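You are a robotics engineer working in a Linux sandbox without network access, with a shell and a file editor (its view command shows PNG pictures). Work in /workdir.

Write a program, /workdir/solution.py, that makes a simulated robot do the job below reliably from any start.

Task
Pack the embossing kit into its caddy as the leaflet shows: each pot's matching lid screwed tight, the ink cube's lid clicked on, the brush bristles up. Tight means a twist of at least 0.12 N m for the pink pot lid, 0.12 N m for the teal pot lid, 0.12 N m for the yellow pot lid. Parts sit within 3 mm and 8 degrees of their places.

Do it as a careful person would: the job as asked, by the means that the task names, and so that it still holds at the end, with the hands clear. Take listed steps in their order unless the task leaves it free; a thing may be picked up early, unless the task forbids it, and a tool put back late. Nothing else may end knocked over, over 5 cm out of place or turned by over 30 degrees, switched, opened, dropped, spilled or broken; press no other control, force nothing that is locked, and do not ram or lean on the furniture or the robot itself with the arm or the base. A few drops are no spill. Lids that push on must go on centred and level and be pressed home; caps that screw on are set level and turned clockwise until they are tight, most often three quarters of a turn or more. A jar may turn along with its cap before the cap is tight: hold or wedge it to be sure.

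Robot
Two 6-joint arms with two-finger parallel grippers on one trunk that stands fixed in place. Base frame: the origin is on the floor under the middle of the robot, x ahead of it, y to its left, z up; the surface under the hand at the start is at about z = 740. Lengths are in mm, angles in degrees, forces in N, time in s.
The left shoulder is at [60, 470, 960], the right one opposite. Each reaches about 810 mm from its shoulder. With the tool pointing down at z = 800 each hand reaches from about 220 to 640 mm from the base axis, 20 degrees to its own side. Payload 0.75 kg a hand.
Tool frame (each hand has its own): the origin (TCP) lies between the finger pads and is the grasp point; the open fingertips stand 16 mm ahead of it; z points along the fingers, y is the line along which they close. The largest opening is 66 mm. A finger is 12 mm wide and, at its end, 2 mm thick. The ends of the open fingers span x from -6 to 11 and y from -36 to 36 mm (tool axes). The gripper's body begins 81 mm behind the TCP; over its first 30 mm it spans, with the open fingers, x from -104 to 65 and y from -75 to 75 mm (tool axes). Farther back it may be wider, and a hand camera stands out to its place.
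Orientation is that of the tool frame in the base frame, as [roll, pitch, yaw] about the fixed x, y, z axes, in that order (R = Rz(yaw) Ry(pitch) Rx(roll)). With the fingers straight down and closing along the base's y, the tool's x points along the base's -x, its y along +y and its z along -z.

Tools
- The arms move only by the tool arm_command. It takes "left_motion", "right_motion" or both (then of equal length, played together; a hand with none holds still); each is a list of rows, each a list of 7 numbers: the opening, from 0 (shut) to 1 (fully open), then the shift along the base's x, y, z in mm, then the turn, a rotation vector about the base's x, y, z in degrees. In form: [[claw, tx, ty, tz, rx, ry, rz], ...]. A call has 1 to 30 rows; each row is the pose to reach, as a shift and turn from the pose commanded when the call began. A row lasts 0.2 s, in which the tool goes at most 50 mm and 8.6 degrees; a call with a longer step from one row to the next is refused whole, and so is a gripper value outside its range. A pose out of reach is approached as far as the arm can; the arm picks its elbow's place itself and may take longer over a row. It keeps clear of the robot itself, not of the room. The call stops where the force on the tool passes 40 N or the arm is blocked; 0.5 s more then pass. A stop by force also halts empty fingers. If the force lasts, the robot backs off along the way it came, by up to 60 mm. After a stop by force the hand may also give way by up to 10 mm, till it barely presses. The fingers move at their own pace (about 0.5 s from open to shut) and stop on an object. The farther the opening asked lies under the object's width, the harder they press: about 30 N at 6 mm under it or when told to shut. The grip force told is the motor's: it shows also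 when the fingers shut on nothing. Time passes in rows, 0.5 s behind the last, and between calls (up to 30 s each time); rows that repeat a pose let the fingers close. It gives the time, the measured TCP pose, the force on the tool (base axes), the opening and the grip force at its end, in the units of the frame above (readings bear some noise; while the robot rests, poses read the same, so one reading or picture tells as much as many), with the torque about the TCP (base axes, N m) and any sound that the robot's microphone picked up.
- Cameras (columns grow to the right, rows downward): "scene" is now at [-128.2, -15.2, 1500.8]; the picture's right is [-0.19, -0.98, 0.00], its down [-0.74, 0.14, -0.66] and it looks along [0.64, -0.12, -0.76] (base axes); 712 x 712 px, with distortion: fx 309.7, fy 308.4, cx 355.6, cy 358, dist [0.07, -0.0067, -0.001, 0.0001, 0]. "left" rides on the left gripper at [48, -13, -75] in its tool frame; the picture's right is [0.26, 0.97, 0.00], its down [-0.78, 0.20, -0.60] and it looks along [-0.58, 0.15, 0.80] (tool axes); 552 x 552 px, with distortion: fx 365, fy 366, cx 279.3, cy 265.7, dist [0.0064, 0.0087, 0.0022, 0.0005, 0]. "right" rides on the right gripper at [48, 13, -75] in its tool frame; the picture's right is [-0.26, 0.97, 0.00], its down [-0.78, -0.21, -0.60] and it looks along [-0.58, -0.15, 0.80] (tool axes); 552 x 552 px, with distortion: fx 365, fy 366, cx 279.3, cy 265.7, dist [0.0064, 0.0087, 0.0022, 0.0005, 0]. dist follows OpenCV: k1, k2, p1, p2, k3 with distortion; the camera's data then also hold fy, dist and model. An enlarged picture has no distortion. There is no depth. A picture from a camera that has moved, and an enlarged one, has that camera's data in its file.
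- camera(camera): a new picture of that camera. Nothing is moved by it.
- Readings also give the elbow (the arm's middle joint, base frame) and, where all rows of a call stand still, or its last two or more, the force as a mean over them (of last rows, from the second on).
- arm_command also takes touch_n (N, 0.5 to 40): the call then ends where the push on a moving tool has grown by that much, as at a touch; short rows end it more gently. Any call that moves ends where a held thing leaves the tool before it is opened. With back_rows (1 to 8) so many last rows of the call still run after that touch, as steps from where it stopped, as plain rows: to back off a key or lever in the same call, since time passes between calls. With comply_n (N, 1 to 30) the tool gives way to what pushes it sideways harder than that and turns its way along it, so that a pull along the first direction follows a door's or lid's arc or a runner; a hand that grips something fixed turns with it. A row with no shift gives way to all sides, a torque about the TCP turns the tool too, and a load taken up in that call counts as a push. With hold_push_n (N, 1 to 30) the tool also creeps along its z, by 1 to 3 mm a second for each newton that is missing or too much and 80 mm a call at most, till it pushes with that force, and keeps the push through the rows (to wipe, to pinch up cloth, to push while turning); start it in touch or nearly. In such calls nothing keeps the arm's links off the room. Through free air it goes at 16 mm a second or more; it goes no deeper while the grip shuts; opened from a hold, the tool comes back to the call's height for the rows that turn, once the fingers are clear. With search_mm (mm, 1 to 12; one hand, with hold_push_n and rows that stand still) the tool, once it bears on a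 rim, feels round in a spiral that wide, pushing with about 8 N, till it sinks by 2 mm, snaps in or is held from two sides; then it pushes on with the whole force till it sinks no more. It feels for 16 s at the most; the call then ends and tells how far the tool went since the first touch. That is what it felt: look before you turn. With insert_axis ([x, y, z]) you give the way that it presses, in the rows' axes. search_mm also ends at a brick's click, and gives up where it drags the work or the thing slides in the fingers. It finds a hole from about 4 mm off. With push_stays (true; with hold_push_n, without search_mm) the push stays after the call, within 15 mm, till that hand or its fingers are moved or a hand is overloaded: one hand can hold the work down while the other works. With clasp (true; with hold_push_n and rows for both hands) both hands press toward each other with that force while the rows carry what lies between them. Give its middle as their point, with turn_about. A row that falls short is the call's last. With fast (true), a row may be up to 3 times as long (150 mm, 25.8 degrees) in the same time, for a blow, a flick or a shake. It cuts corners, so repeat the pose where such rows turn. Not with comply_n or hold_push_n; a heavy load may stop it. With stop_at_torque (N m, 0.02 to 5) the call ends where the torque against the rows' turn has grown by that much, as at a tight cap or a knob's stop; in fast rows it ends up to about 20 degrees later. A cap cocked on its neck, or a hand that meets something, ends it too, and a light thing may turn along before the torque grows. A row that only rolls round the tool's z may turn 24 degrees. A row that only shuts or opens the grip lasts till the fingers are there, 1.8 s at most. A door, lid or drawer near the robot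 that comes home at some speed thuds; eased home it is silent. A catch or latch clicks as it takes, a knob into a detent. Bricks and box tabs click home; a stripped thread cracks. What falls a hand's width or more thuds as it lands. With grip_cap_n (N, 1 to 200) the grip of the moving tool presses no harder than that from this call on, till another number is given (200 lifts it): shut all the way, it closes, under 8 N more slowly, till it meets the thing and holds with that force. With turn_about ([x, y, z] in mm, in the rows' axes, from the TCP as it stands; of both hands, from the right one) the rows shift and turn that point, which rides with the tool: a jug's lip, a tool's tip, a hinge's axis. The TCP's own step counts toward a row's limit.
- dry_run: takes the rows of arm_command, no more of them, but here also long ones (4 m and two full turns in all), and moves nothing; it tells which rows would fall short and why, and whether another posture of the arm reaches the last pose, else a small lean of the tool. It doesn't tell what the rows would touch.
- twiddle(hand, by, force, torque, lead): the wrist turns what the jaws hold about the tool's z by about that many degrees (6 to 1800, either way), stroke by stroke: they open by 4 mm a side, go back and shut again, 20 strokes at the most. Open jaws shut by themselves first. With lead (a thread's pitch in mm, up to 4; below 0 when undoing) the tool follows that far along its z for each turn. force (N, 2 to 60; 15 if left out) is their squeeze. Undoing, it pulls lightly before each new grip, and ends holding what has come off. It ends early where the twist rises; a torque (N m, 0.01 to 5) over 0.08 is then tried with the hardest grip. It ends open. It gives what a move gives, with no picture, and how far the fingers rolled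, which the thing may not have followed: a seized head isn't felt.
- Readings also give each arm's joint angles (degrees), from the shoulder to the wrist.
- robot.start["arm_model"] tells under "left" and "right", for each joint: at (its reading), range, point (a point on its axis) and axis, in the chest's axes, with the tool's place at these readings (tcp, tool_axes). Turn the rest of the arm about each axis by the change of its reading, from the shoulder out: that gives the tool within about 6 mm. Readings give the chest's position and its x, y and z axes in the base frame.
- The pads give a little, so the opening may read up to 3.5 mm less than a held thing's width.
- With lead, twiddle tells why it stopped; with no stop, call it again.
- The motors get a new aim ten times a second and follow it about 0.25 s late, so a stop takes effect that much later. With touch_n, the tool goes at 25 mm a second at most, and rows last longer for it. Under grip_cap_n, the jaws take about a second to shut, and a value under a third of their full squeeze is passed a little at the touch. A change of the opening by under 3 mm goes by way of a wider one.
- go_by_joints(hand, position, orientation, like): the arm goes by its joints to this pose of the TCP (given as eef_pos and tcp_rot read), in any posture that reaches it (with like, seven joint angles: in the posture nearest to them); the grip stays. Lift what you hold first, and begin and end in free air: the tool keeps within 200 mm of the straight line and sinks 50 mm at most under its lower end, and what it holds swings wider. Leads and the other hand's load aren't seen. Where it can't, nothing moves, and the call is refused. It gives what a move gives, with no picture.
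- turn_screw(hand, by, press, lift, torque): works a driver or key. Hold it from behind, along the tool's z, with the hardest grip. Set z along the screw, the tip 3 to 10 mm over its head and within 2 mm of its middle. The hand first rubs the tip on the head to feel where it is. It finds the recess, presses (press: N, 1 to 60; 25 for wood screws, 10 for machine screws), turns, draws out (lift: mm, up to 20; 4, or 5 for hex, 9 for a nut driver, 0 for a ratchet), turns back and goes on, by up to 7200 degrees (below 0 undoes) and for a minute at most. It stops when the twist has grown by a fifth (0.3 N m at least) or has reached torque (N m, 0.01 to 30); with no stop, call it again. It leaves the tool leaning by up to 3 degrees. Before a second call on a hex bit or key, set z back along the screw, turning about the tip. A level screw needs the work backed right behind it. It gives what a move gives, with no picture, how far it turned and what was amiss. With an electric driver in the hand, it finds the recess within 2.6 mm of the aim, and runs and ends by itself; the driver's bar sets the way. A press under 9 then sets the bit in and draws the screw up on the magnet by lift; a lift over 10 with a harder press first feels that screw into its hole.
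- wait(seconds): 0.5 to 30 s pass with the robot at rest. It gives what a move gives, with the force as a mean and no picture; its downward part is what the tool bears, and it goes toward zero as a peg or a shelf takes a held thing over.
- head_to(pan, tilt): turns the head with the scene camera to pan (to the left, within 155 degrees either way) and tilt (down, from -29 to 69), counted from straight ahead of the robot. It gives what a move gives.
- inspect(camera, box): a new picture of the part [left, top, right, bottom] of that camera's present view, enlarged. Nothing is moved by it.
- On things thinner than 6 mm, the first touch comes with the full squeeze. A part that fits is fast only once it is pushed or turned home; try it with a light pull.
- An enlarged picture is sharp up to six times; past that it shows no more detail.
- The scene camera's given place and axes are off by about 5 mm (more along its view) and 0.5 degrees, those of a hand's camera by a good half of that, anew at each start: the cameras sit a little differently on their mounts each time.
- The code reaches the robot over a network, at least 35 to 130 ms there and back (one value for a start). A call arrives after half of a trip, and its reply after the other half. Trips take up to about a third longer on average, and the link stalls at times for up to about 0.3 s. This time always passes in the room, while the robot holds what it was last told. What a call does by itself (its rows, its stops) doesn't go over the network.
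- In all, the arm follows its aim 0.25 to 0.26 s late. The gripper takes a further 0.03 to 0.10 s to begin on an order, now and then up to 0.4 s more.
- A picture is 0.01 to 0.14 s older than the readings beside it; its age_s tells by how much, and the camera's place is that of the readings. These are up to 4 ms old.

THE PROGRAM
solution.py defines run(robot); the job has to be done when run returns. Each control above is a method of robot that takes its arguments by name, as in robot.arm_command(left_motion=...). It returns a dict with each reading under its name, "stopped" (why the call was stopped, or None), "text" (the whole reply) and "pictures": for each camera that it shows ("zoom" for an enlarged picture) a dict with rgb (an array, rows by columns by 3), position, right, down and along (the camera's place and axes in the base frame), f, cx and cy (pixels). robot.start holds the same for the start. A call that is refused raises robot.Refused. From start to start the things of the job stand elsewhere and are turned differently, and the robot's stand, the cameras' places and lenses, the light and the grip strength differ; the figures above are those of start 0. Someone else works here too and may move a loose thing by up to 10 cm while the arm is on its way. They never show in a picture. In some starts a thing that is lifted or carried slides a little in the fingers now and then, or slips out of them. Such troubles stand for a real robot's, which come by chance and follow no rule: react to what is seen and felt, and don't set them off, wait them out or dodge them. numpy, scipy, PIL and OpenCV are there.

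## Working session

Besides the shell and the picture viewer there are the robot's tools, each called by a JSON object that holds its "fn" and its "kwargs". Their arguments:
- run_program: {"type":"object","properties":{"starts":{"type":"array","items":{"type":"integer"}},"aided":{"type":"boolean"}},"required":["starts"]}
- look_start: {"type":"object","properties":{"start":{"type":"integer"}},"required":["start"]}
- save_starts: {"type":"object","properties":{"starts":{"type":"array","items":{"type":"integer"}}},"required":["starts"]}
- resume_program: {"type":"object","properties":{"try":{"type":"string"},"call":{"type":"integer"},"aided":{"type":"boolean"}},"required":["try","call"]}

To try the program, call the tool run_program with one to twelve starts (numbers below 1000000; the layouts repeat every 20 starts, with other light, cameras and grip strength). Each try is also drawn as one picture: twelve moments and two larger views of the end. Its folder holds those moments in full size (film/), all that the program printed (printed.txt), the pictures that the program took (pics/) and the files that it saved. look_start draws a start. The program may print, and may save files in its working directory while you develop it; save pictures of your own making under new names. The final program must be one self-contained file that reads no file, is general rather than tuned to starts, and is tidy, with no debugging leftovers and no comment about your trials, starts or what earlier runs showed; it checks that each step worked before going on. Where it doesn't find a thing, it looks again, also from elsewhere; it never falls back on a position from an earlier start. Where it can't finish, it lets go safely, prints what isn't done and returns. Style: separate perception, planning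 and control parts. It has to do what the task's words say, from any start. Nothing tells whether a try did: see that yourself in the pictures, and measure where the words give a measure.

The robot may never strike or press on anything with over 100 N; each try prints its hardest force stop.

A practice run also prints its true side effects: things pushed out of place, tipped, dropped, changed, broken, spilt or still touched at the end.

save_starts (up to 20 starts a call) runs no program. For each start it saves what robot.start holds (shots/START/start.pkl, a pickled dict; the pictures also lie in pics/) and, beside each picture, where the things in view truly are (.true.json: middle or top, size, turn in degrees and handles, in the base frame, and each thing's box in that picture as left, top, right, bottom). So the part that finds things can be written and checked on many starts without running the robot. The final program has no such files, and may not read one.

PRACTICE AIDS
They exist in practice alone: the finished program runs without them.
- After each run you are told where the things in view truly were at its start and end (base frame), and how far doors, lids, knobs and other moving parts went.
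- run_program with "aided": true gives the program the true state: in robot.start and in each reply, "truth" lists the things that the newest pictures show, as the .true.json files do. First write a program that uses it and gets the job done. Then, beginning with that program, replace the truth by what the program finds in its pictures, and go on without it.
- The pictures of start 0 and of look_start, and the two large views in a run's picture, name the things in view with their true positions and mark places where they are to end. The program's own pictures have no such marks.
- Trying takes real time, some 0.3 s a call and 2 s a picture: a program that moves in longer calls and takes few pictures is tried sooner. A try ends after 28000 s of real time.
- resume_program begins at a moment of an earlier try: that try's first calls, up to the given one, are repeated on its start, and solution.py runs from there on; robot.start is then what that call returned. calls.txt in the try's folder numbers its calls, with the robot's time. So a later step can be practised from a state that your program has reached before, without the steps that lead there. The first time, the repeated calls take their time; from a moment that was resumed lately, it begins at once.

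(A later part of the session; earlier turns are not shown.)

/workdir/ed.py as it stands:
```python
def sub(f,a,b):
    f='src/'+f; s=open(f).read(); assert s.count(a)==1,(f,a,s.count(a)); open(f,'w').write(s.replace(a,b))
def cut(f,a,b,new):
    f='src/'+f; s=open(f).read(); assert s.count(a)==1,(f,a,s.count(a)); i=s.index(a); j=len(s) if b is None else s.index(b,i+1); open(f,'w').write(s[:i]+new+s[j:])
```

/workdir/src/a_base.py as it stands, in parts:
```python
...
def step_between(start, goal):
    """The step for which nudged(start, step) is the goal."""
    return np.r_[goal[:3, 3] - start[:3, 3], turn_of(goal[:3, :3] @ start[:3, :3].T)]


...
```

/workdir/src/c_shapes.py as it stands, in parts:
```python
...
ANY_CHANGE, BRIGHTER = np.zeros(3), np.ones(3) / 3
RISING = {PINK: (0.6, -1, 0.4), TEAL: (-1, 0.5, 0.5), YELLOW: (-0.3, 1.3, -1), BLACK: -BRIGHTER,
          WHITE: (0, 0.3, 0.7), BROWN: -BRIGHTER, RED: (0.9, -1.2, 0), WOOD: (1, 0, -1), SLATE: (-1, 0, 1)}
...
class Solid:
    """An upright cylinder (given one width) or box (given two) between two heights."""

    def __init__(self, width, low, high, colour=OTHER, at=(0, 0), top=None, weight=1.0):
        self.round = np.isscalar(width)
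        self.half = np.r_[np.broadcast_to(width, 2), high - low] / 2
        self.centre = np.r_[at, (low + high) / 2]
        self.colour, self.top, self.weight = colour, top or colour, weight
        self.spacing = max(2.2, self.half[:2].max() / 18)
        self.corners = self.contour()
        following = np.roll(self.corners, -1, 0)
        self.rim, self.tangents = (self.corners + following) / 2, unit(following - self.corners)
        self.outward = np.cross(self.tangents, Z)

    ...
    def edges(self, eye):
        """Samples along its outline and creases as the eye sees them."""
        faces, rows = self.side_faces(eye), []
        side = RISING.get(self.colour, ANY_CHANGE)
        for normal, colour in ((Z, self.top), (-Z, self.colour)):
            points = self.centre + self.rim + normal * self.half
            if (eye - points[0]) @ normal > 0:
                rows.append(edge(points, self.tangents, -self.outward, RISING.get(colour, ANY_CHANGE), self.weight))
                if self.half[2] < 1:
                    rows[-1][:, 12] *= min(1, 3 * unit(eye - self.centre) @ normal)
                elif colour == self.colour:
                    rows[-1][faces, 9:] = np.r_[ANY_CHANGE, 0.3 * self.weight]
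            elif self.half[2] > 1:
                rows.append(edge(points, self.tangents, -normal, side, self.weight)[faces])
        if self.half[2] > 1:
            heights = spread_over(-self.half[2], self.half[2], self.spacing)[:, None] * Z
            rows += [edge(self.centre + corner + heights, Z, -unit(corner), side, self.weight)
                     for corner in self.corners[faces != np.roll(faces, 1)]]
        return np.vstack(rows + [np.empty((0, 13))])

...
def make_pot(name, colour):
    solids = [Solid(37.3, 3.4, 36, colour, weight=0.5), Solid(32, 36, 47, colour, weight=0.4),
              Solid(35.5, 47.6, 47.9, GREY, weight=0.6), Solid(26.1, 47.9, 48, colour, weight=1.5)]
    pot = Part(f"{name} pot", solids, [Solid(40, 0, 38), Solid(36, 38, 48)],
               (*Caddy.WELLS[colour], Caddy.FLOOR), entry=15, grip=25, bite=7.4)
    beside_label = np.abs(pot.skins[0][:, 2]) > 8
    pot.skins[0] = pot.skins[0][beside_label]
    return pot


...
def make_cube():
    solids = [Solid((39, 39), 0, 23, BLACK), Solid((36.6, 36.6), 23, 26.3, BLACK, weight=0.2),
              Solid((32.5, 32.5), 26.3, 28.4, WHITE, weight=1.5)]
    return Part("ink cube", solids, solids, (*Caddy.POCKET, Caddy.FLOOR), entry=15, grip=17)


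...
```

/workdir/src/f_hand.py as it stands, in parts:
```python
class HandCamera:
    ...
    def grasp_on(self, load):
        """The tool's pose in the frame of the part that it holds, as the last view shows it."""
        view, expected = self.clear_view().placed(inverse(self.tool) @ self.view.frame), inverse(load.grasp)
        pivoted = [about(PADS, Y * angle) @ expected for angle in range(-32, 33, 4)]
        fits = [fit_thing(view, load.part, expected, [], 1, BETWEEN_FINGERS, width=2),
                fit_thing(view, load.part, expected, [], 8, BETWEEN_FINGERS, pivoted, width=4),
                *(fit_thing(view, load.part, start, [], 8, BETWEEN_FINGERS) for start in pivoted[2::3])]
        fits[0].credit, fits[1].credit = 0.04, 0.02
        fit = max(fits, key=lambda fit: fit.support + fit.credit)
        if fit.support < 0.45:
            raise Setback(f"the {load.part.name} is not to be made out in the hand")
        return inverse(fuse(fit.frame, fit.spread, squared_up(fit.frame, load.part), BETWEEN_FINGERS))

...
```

View /workdir/v/a.png

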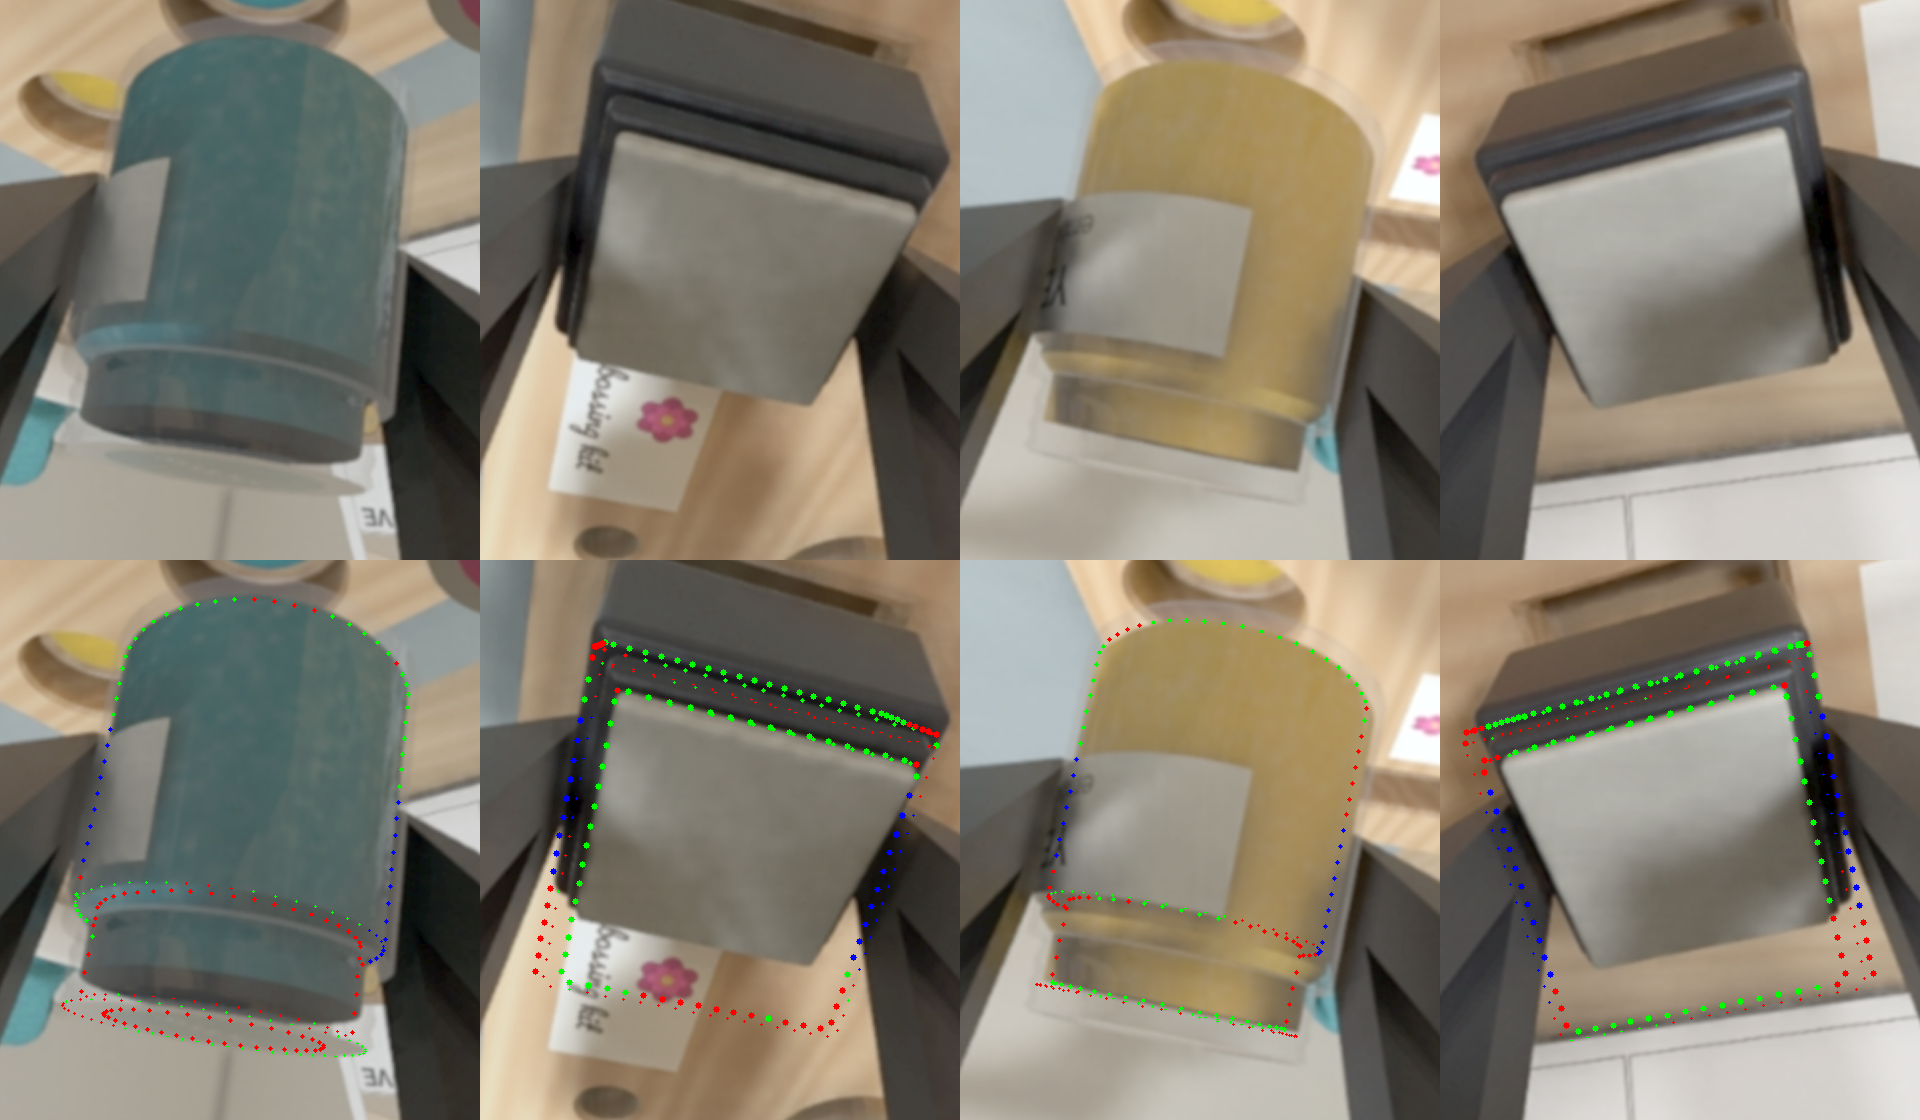

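```bash
cd /workdir && cat > /tmp/e.py <<'EOF'
from ed import *
sub('c_shapes.py','Solid(32, 36, 47, colour, weight=0.4),','Solid(32, 33, 44.3, colour, weight=0.4, shaded=True),')
sub('c_shapes.py','WHITE, weight=1.5)]','WHITE, weight=1.5, shaded=True)]')
sub('c_shapes.py','top=None, weight=1.0):','top=None, weight=1.0, shaded=False):')
sub('c_shapes.py','''        self.spacing = max(2.2''','''        self.shaded = shaded        # whether a hand's shadow may take its colour away
        self.spacing = max(2.2''')
sub('c_shapes.py','''        side = RISING.get(self.colour, ANY_CHANGE)
''','''        rising = {} if self.shaded and np.linalg.norm(eye) < 130 else RISING
        side = rising.get(self.colour, ANY_CHANGE)
''')
sub('c_shapes.py','-self.outward, RISING.get(colour','-self.outward, rising.get(colour')
sub('f_hand.py','''        fits[0].credit, fits[1].credit = 0.04, 0.02
        fit = max(fits, key=lambda fit: fit.support + fit.credit)
        if fit.support < 0.45:''','''        fit = max(fits, key=lambda fit: fit.support - np.sqrt(np.linalg.norm(step_between(expected, fit.frame))) / 20)
        if fit.support < 0.4:''')
EOF
PYTHONPATH=. python /tmp/e.py; python t5.py 027_start13 028_start8 029_start0 2>&1 | cut -c1-150 | grep -v "^\[11" | tail -40; python t5.py -a 027_start13 028_start8 029_start0 | grep -E "grasp_on (ink cube  |teal pot|yellow pot)" | cut -c1-150; cp /tmp/w2[0-9].pkl /tmp/w3[0-9].pkl x/ ; python t4.py $(seq 20 39) | grep -v "^== .. survey"
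```

```text
[-79.6   5.5   0.1] 027_start13 426 measure ink cube FAIL lean 0.1/0 moved 0.0 sup [0.0, 0.0] 0.1s
[-50.7  83.7  -0.2] 028_start8 61 measure pink pot FAIL lean 0.0/0 moved 0.0 sup [0.08, 0.08] 0.1s
[-0.1 -0.7  1.2] 028_start8 145 grasp_on teal pot FAIL lean 0.3/0 moved 0.0 sup [0.39, 0.39, 0.14, 0.25, 0.39, 0.34, 0.33] 0.3s
[ 3.4  0.9 -2.1] 028_start8 147 grasp_on teal pot  lean 2.1/5 moved 0.6 sup [0.4, 0.35, 0.26, 0.26, 0.35, 0.35, 0.34] 0.3s
[-2.6  0.2 -2.1] 028_start8 1145 grasp_on brush  lean 2.2/0 moved 1.5 sup [0.7, 0.72, 0.81, 0.75, 0.72, 0.72, 0.72] 0.2s
[-4.5 -0.8  0.1] 029_start0 136 measure yellow pot  lean 90.0/90 moved 2.6 sup [0.43, 0.85] 0.1s
[-4.2  0.1  1.7] 029_start0 146 grasp_on yellow pot  lean 90.1/89 moved 1.7 sup [0.69, 0.7, 0.24, 0.28, 0.7, 0.67, 0.7] 0.3s
225 fits; mean abs [0.86 0.58 0.62 0.47]
[-0.8  0.1  1. ] 027_start13 104 grasp_on teal pot  lean 0.8/1 moved 0.8 sup [0.79, 0.79, 0.79, 0.79, 0.79, 0.32, 0.27] 0.3s
[-0.7 -0.   1. ] 027_start13 106 grasp_on teal pot  lean 0.1/0 moved 0.0 sup [0.88, 0.88, 0.88, 0.88, 0.88, 0.45, 0.43] 0.2s
[-0.6  0.3  0.9] 027_start13 108 grasp_on teal pot  lean 0.3/0 moved 0.1 sup [0.85, 0.89, 0.9, 0.85, 0.89, 0.46, 0.36] 0.3s
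[-1.9  0.1  0.8] 027_start13 142 grasp_on yellow pot  lean 0.2/0 moved 1.3 sup [0.94, 0.94, 0.94, 0.94, 0.94, 0.4, 0.25] 0.3s
[-0.6  0.2  0.7] 027_start13 144 grasp_on yellow pot  lean 0.1/0 moved 0.0 sup [0.96, 0.96, 0.96, 0.96, 0.96, 0.96, 0.28] 0.3s
[-0.8 -0.   0.6] 027_start13 146 grasp_on yellow pot  lean 0.2/1 moved 0.0 sup [0.95, 0.95, 0.95, 0.95, 0.95, 0.95, 0.31] 0.3s
[-0.9 -1.   0.7] 027_start13 441 grasp_on ink cube  lean 3.2/0 moved 1.0 sup [0.78, 0.78, 0.52, 0.64, 0.55, 0.78, 0.55] 0.2s
[-1.  -0.8 -0.2] 027_start13 446 grasp_on ink cube  lean 3.4/0 moved 0.7 sup [0.78, 0.78, 0.64, 0.55, 0.67, 0.57, 0.5] 0.2s
[-1.1 -0.1  0. ] 027_start13 448 grasp_on ink cube  lean 0.6/3 moved 0.4 sup [0.82, 0.83, 0.83, 0.83, 0.83, 0.84, 0.46] 0.2s
[-1.8 -0.5 -0.4] 027_start13 479 grasp_on ink cube  lean 3.1/0 moved 0.2 sup [0.83, 0.83, 0.84, 0.83, 0.82, 0.82, 0.82] 0.2s
[0.7 0.6 1.8] 027_start13 482 grasp_on ink cube  lean 3.0/3 moved 2.5 sup [0.68, 0.68, 0.68, 0.68, 0.68, 0.68, 0.42] 0.2s
[-0.2  0.6  0.3] 027_start13 484 grasp_on ink cube  lean 0.5/1 moved 0.8 sup [0.83, 0.83, 0.83, 0.83, 0.81, 0.81, 0.83] 0.2s
[-0.  -1.4  0.9] 028_start8 116 grasp_on teal pot  lean 1.2/0 moved 1.8 sup [0.57, 0.57, 0.22, 0.24, 0.57, 0.36, 0.58] 0.3s
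[-0.3 -0.2  1.2] 028_start8 119 grasp_on teal pot  lean 0.8/1 moved 0.3 sup [0.49, 0.49, 0.2, 0.25, 0.49, 0.36, 0.51] 0.3s
[-0.  -1.   1.4] 028_start8 125 grasp_on teal pot  lean 0.4/0 moved 0.3 sup [0.63, 0.63, 0.21, 0.33, 0.63, 0.33, 0.29] 0.3s
[-1.3  0.8  0.5] 028_start8 128 grasp_on teal pot  lean 1.0/1 moved 0.2 sup [0.51, 0.51, 0.17, 0.25, 0.51, 0.35, 0.27] 0.3s
[ 0.2 -1.4  1.4] 028_start8 134 grasp_on teal pot  lean 0.6/0 moved 0.3 sup [0.62, 0.63, 0.21, 0.34, 0.63, 0.35, 0.33] 0.3s
[-0.9  0.3  0.6] 028_start8 137 grasp_on teal pot  lean 0.7/1 moved 0.2 sup [0.48, 0.48, 0.18, 0.27, 0.48, 0.34, 0.31] 0.3s
[-0.1 -0.6  0.7] 028_start8 143 grasp_on teal pot  lean 0.8/1 moved 0.3 sup [0.64, 0.64, 0.21, 0.34, 0.63, 0.36, 0.51] 0.3s
[-0.1 -0.7  1.2] 028_start8 145 grasp_on teal pot FAIL lean 0.3/0 moved 0.0 sup [0.39, 0.39, 0.14, 0.25, 0.39, 0.34, 0.33] 0.3s
[ 3.4  0.9 -2.1] 028_start8 147 grasp_on teal pot  lean 2.1/5 moved 0.6 sup [0.4, 0.35, 0.26, 0.26, 0.35, 0.35, 0.34] 0.3s
[ 1.  -0.2  1. ] 028_start8 176 grasp_on teal pot  lean 0.7/1 moved 1.8 sup [0.84, 0.84, 0.25, 0.85, 0.84, 0.85, 0.21] 0.3s
[ 0.7 -0.1  0.3] 028_start8 178 grasp_on teal pot  lean 0.9/1 moved 0.1 sup [0.83, 0.83, 0.33, 0.83, 0.83, 0.83, 0.24] 0.3s
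[ 0.  -0.6  0.5] 028_start8 180 grasp_on teal pot  lean 0.3/0 moved 0.2 sup [0.85, 0.85, 0.29, 0.85, 0.85, 0.85, 0.32] 0.3s
[-0.  -0.6  0.8] 028_start8 208 grasp_on yellow pot  lean 0.6/0 moved 1.2 sup [0.91, 0.91, 0.26, 0.91, 0.91, 0.37, 0.22] 0.3s
[ 0.1 -0.2  1.8] 028_start8 210 grasp_on yellow pot  lean 0.1/0 moved 0.1 sup [0.95, 0.95, 0.95, 0.95, 0.95, 0.95, 0.3] 0.3s
[0.1 0.1 0.6] 028_start8 240 grasp_on yellow pot  lean 0.2/0 moved 1.1 sup [0.9, 0.9, 0.27, 0.9, 0.9, 0.9, 0.26] 0.3s
[ 0.2 -0.7  0.1] 028_start8 242 grasp_on yellow pot  lean 0.2/0 moved 0.1 sup [0.88, 0.88, 0.38, 0.88, 0.88, 0.88, 0.33] 0.3s
[-0.3 -0.5  0.7] 028_start8 244 grasp_on yellow pot  lean 0.2/0 moved 0.0 sup [0.87, 0.87, 0.29, 0.87, 0.87, 0.87, 0.37] 0.3s
[ 0.5 -1.   0.2] 028_start8 1000 grasp_on ink cube  lean 1.0/0 moved 1.8 sup [0.76, 0.84, 0.62, 0.84, 0.84, 0.84, 0.57] 0.3s
[-0.2 -0.3 -0.4] 028_start8 1002 grasp_on ink cube  lean 0.2/1 moved 0.0 sup [0.81, 0.81, 0.53, 0.81, 0.81, 0.81, 0.6] 0.3s
[-0.2 -0.9 -0.4] 028_start8 1004 grasp_on ink cube  lean 7.4/7 moved 1.5 sup [0.61, 0.67, 0.74, 0.62, 0.67, 0.67, 0.67] 0.3s
[ 0.2 -1.3  1.2] 029_start0 112 grasp_on teal pot  lean 0.4/0 moved 1.6 sup [0.82, 0.82, 0.41, 0.61, 0.82, 0.41, 0.31] 0.2s
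[-0.4 -0.5  0.7] 029_start0 114 grasp_on teal pot  lean 0.1/0 moved 0.0 sup [0.9, 0.9, 0.38, 0.9, 0.9, 0.9, 0.34] 0.3s
[-0.6  0.1  0.8] 029_start0 116 grasp_on teal pot  lean 0.2/1 moved 0.3 sup [0.83, 0.85, 0.33, 0.85, 0.85, 0.85, 0.3] 0.2s
[-4.2  0.1  1.7] 029_start0 146 grasp_on yellow pot  lean 90.1/89 moved 1.7 sup [0.69, 0.7, 0.24, 0.28, 0.7, 0.67, 0.7] 0.3s
[-0.8  1.2 -0.4] 029_start0 149 grasp_on yellow pot  lean 0.8/1 moved 5.9 sup [0.36, 0.69, 0.24, 0.29, 0.68, 0.37, 0.22] 0.3s
[0.1 1.8 0. ] 029_start0 151 grasp_on yellow pot  lean 0.4/0 moved 6.1 sup [0.35, 0.74, 0.28, 0.27, 0.74, 0.36, 0.32] 0.3s
[-0.3 -0.  -0.4] 029_start0 455 grasp_on ink cube  lean 1.1/0 moved 0.3 sup [0.73, 0.73, 0.74, 0.61, 0.73, 0.67, 0.56] 0.3s
[ 0.8  0.7 -1.4] 029_start0 457 grasp_on ink cube  lean 0.5/1 moved 0.3 sup [0.79, 0.79, 0.79, 0.79, 0.79, 0.79, 0.58] 0.3s
[ 0.6 -0.3 -0.6] 029_start0 459 grasp_on ink cube  lean 0.3/2 moved 0.5 sup [0.8, 0.8, 0.8, 0.8, 0.8, 0.68, 0.58] 0.3s
   yellow pot [-0.2  0.3  0. ] lean 90/90 sup 0.61 like 0.59 shown 1.00 doubt 0.00
   teal pot [-0.3 -0.1 -0. ] lean 0/0 sup 0.74 like 0.59 shown 1.00 doubt 0.00
   yellow pot [ 0.3 -0.4 -0.2] lean 90/90 sup 0.65 like 0.52 shown 1.00 doubt 0.00
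   pink pot [ 0.3 -0.  -0. ] lean 90/90 sup 0.62 like 0.65 shown 1.00 doubt 0.00
   brush [-0.4  0.2 -0.5] lean 0/0 sup 0.82 like 0.43 shown 0.85 doubt 0.00
   brush [-0.2  0.4 -0.6] lean 0/0 sup 0.78 like 0.53 shown 0.85 doubt 0.00
   brush [ 0.  -0.3 -0.6] lean 1/0 sup 0.77 like 0.51 shown 0.85 doubt 0.00
```

```bash
cd /workdir && wc -l src/*.py && ls
```

```text
   72 src/a_base.py
   94 src/b_kin.py
  306 src/c_shapes.py
  272 src/d_views.py
  250 src/e_eyes.py
  101 src/f_hand.py
  213 src/g_plan.py
  166 src/h_arm.py
  311 src/i_job.py
 1785 total
an1.py
build.py
cadba.py
cadfit.py
cadfits.pkl
cadfits2.pkl
cls.py
dev.py
dims.py
ed.py
finfit.py
fr.py
fr2.py
fr3.py
fr4.py
intr.py
intr2.py
kin.py
kinfit.py
kp.py
lg.sh
mont.py
old
ov.py
pics
qs.py
rec.py
rect.py
replay.py
runs
shots
solution.py
src
start0
steps_all.pkl
t1.py
t2.py
t3.py
t4.py
t5.py
t6.py
t7.py
t8.py
tl.py
truth_all.txt
v
x
x13.py
xarm.py
xlib.py
```

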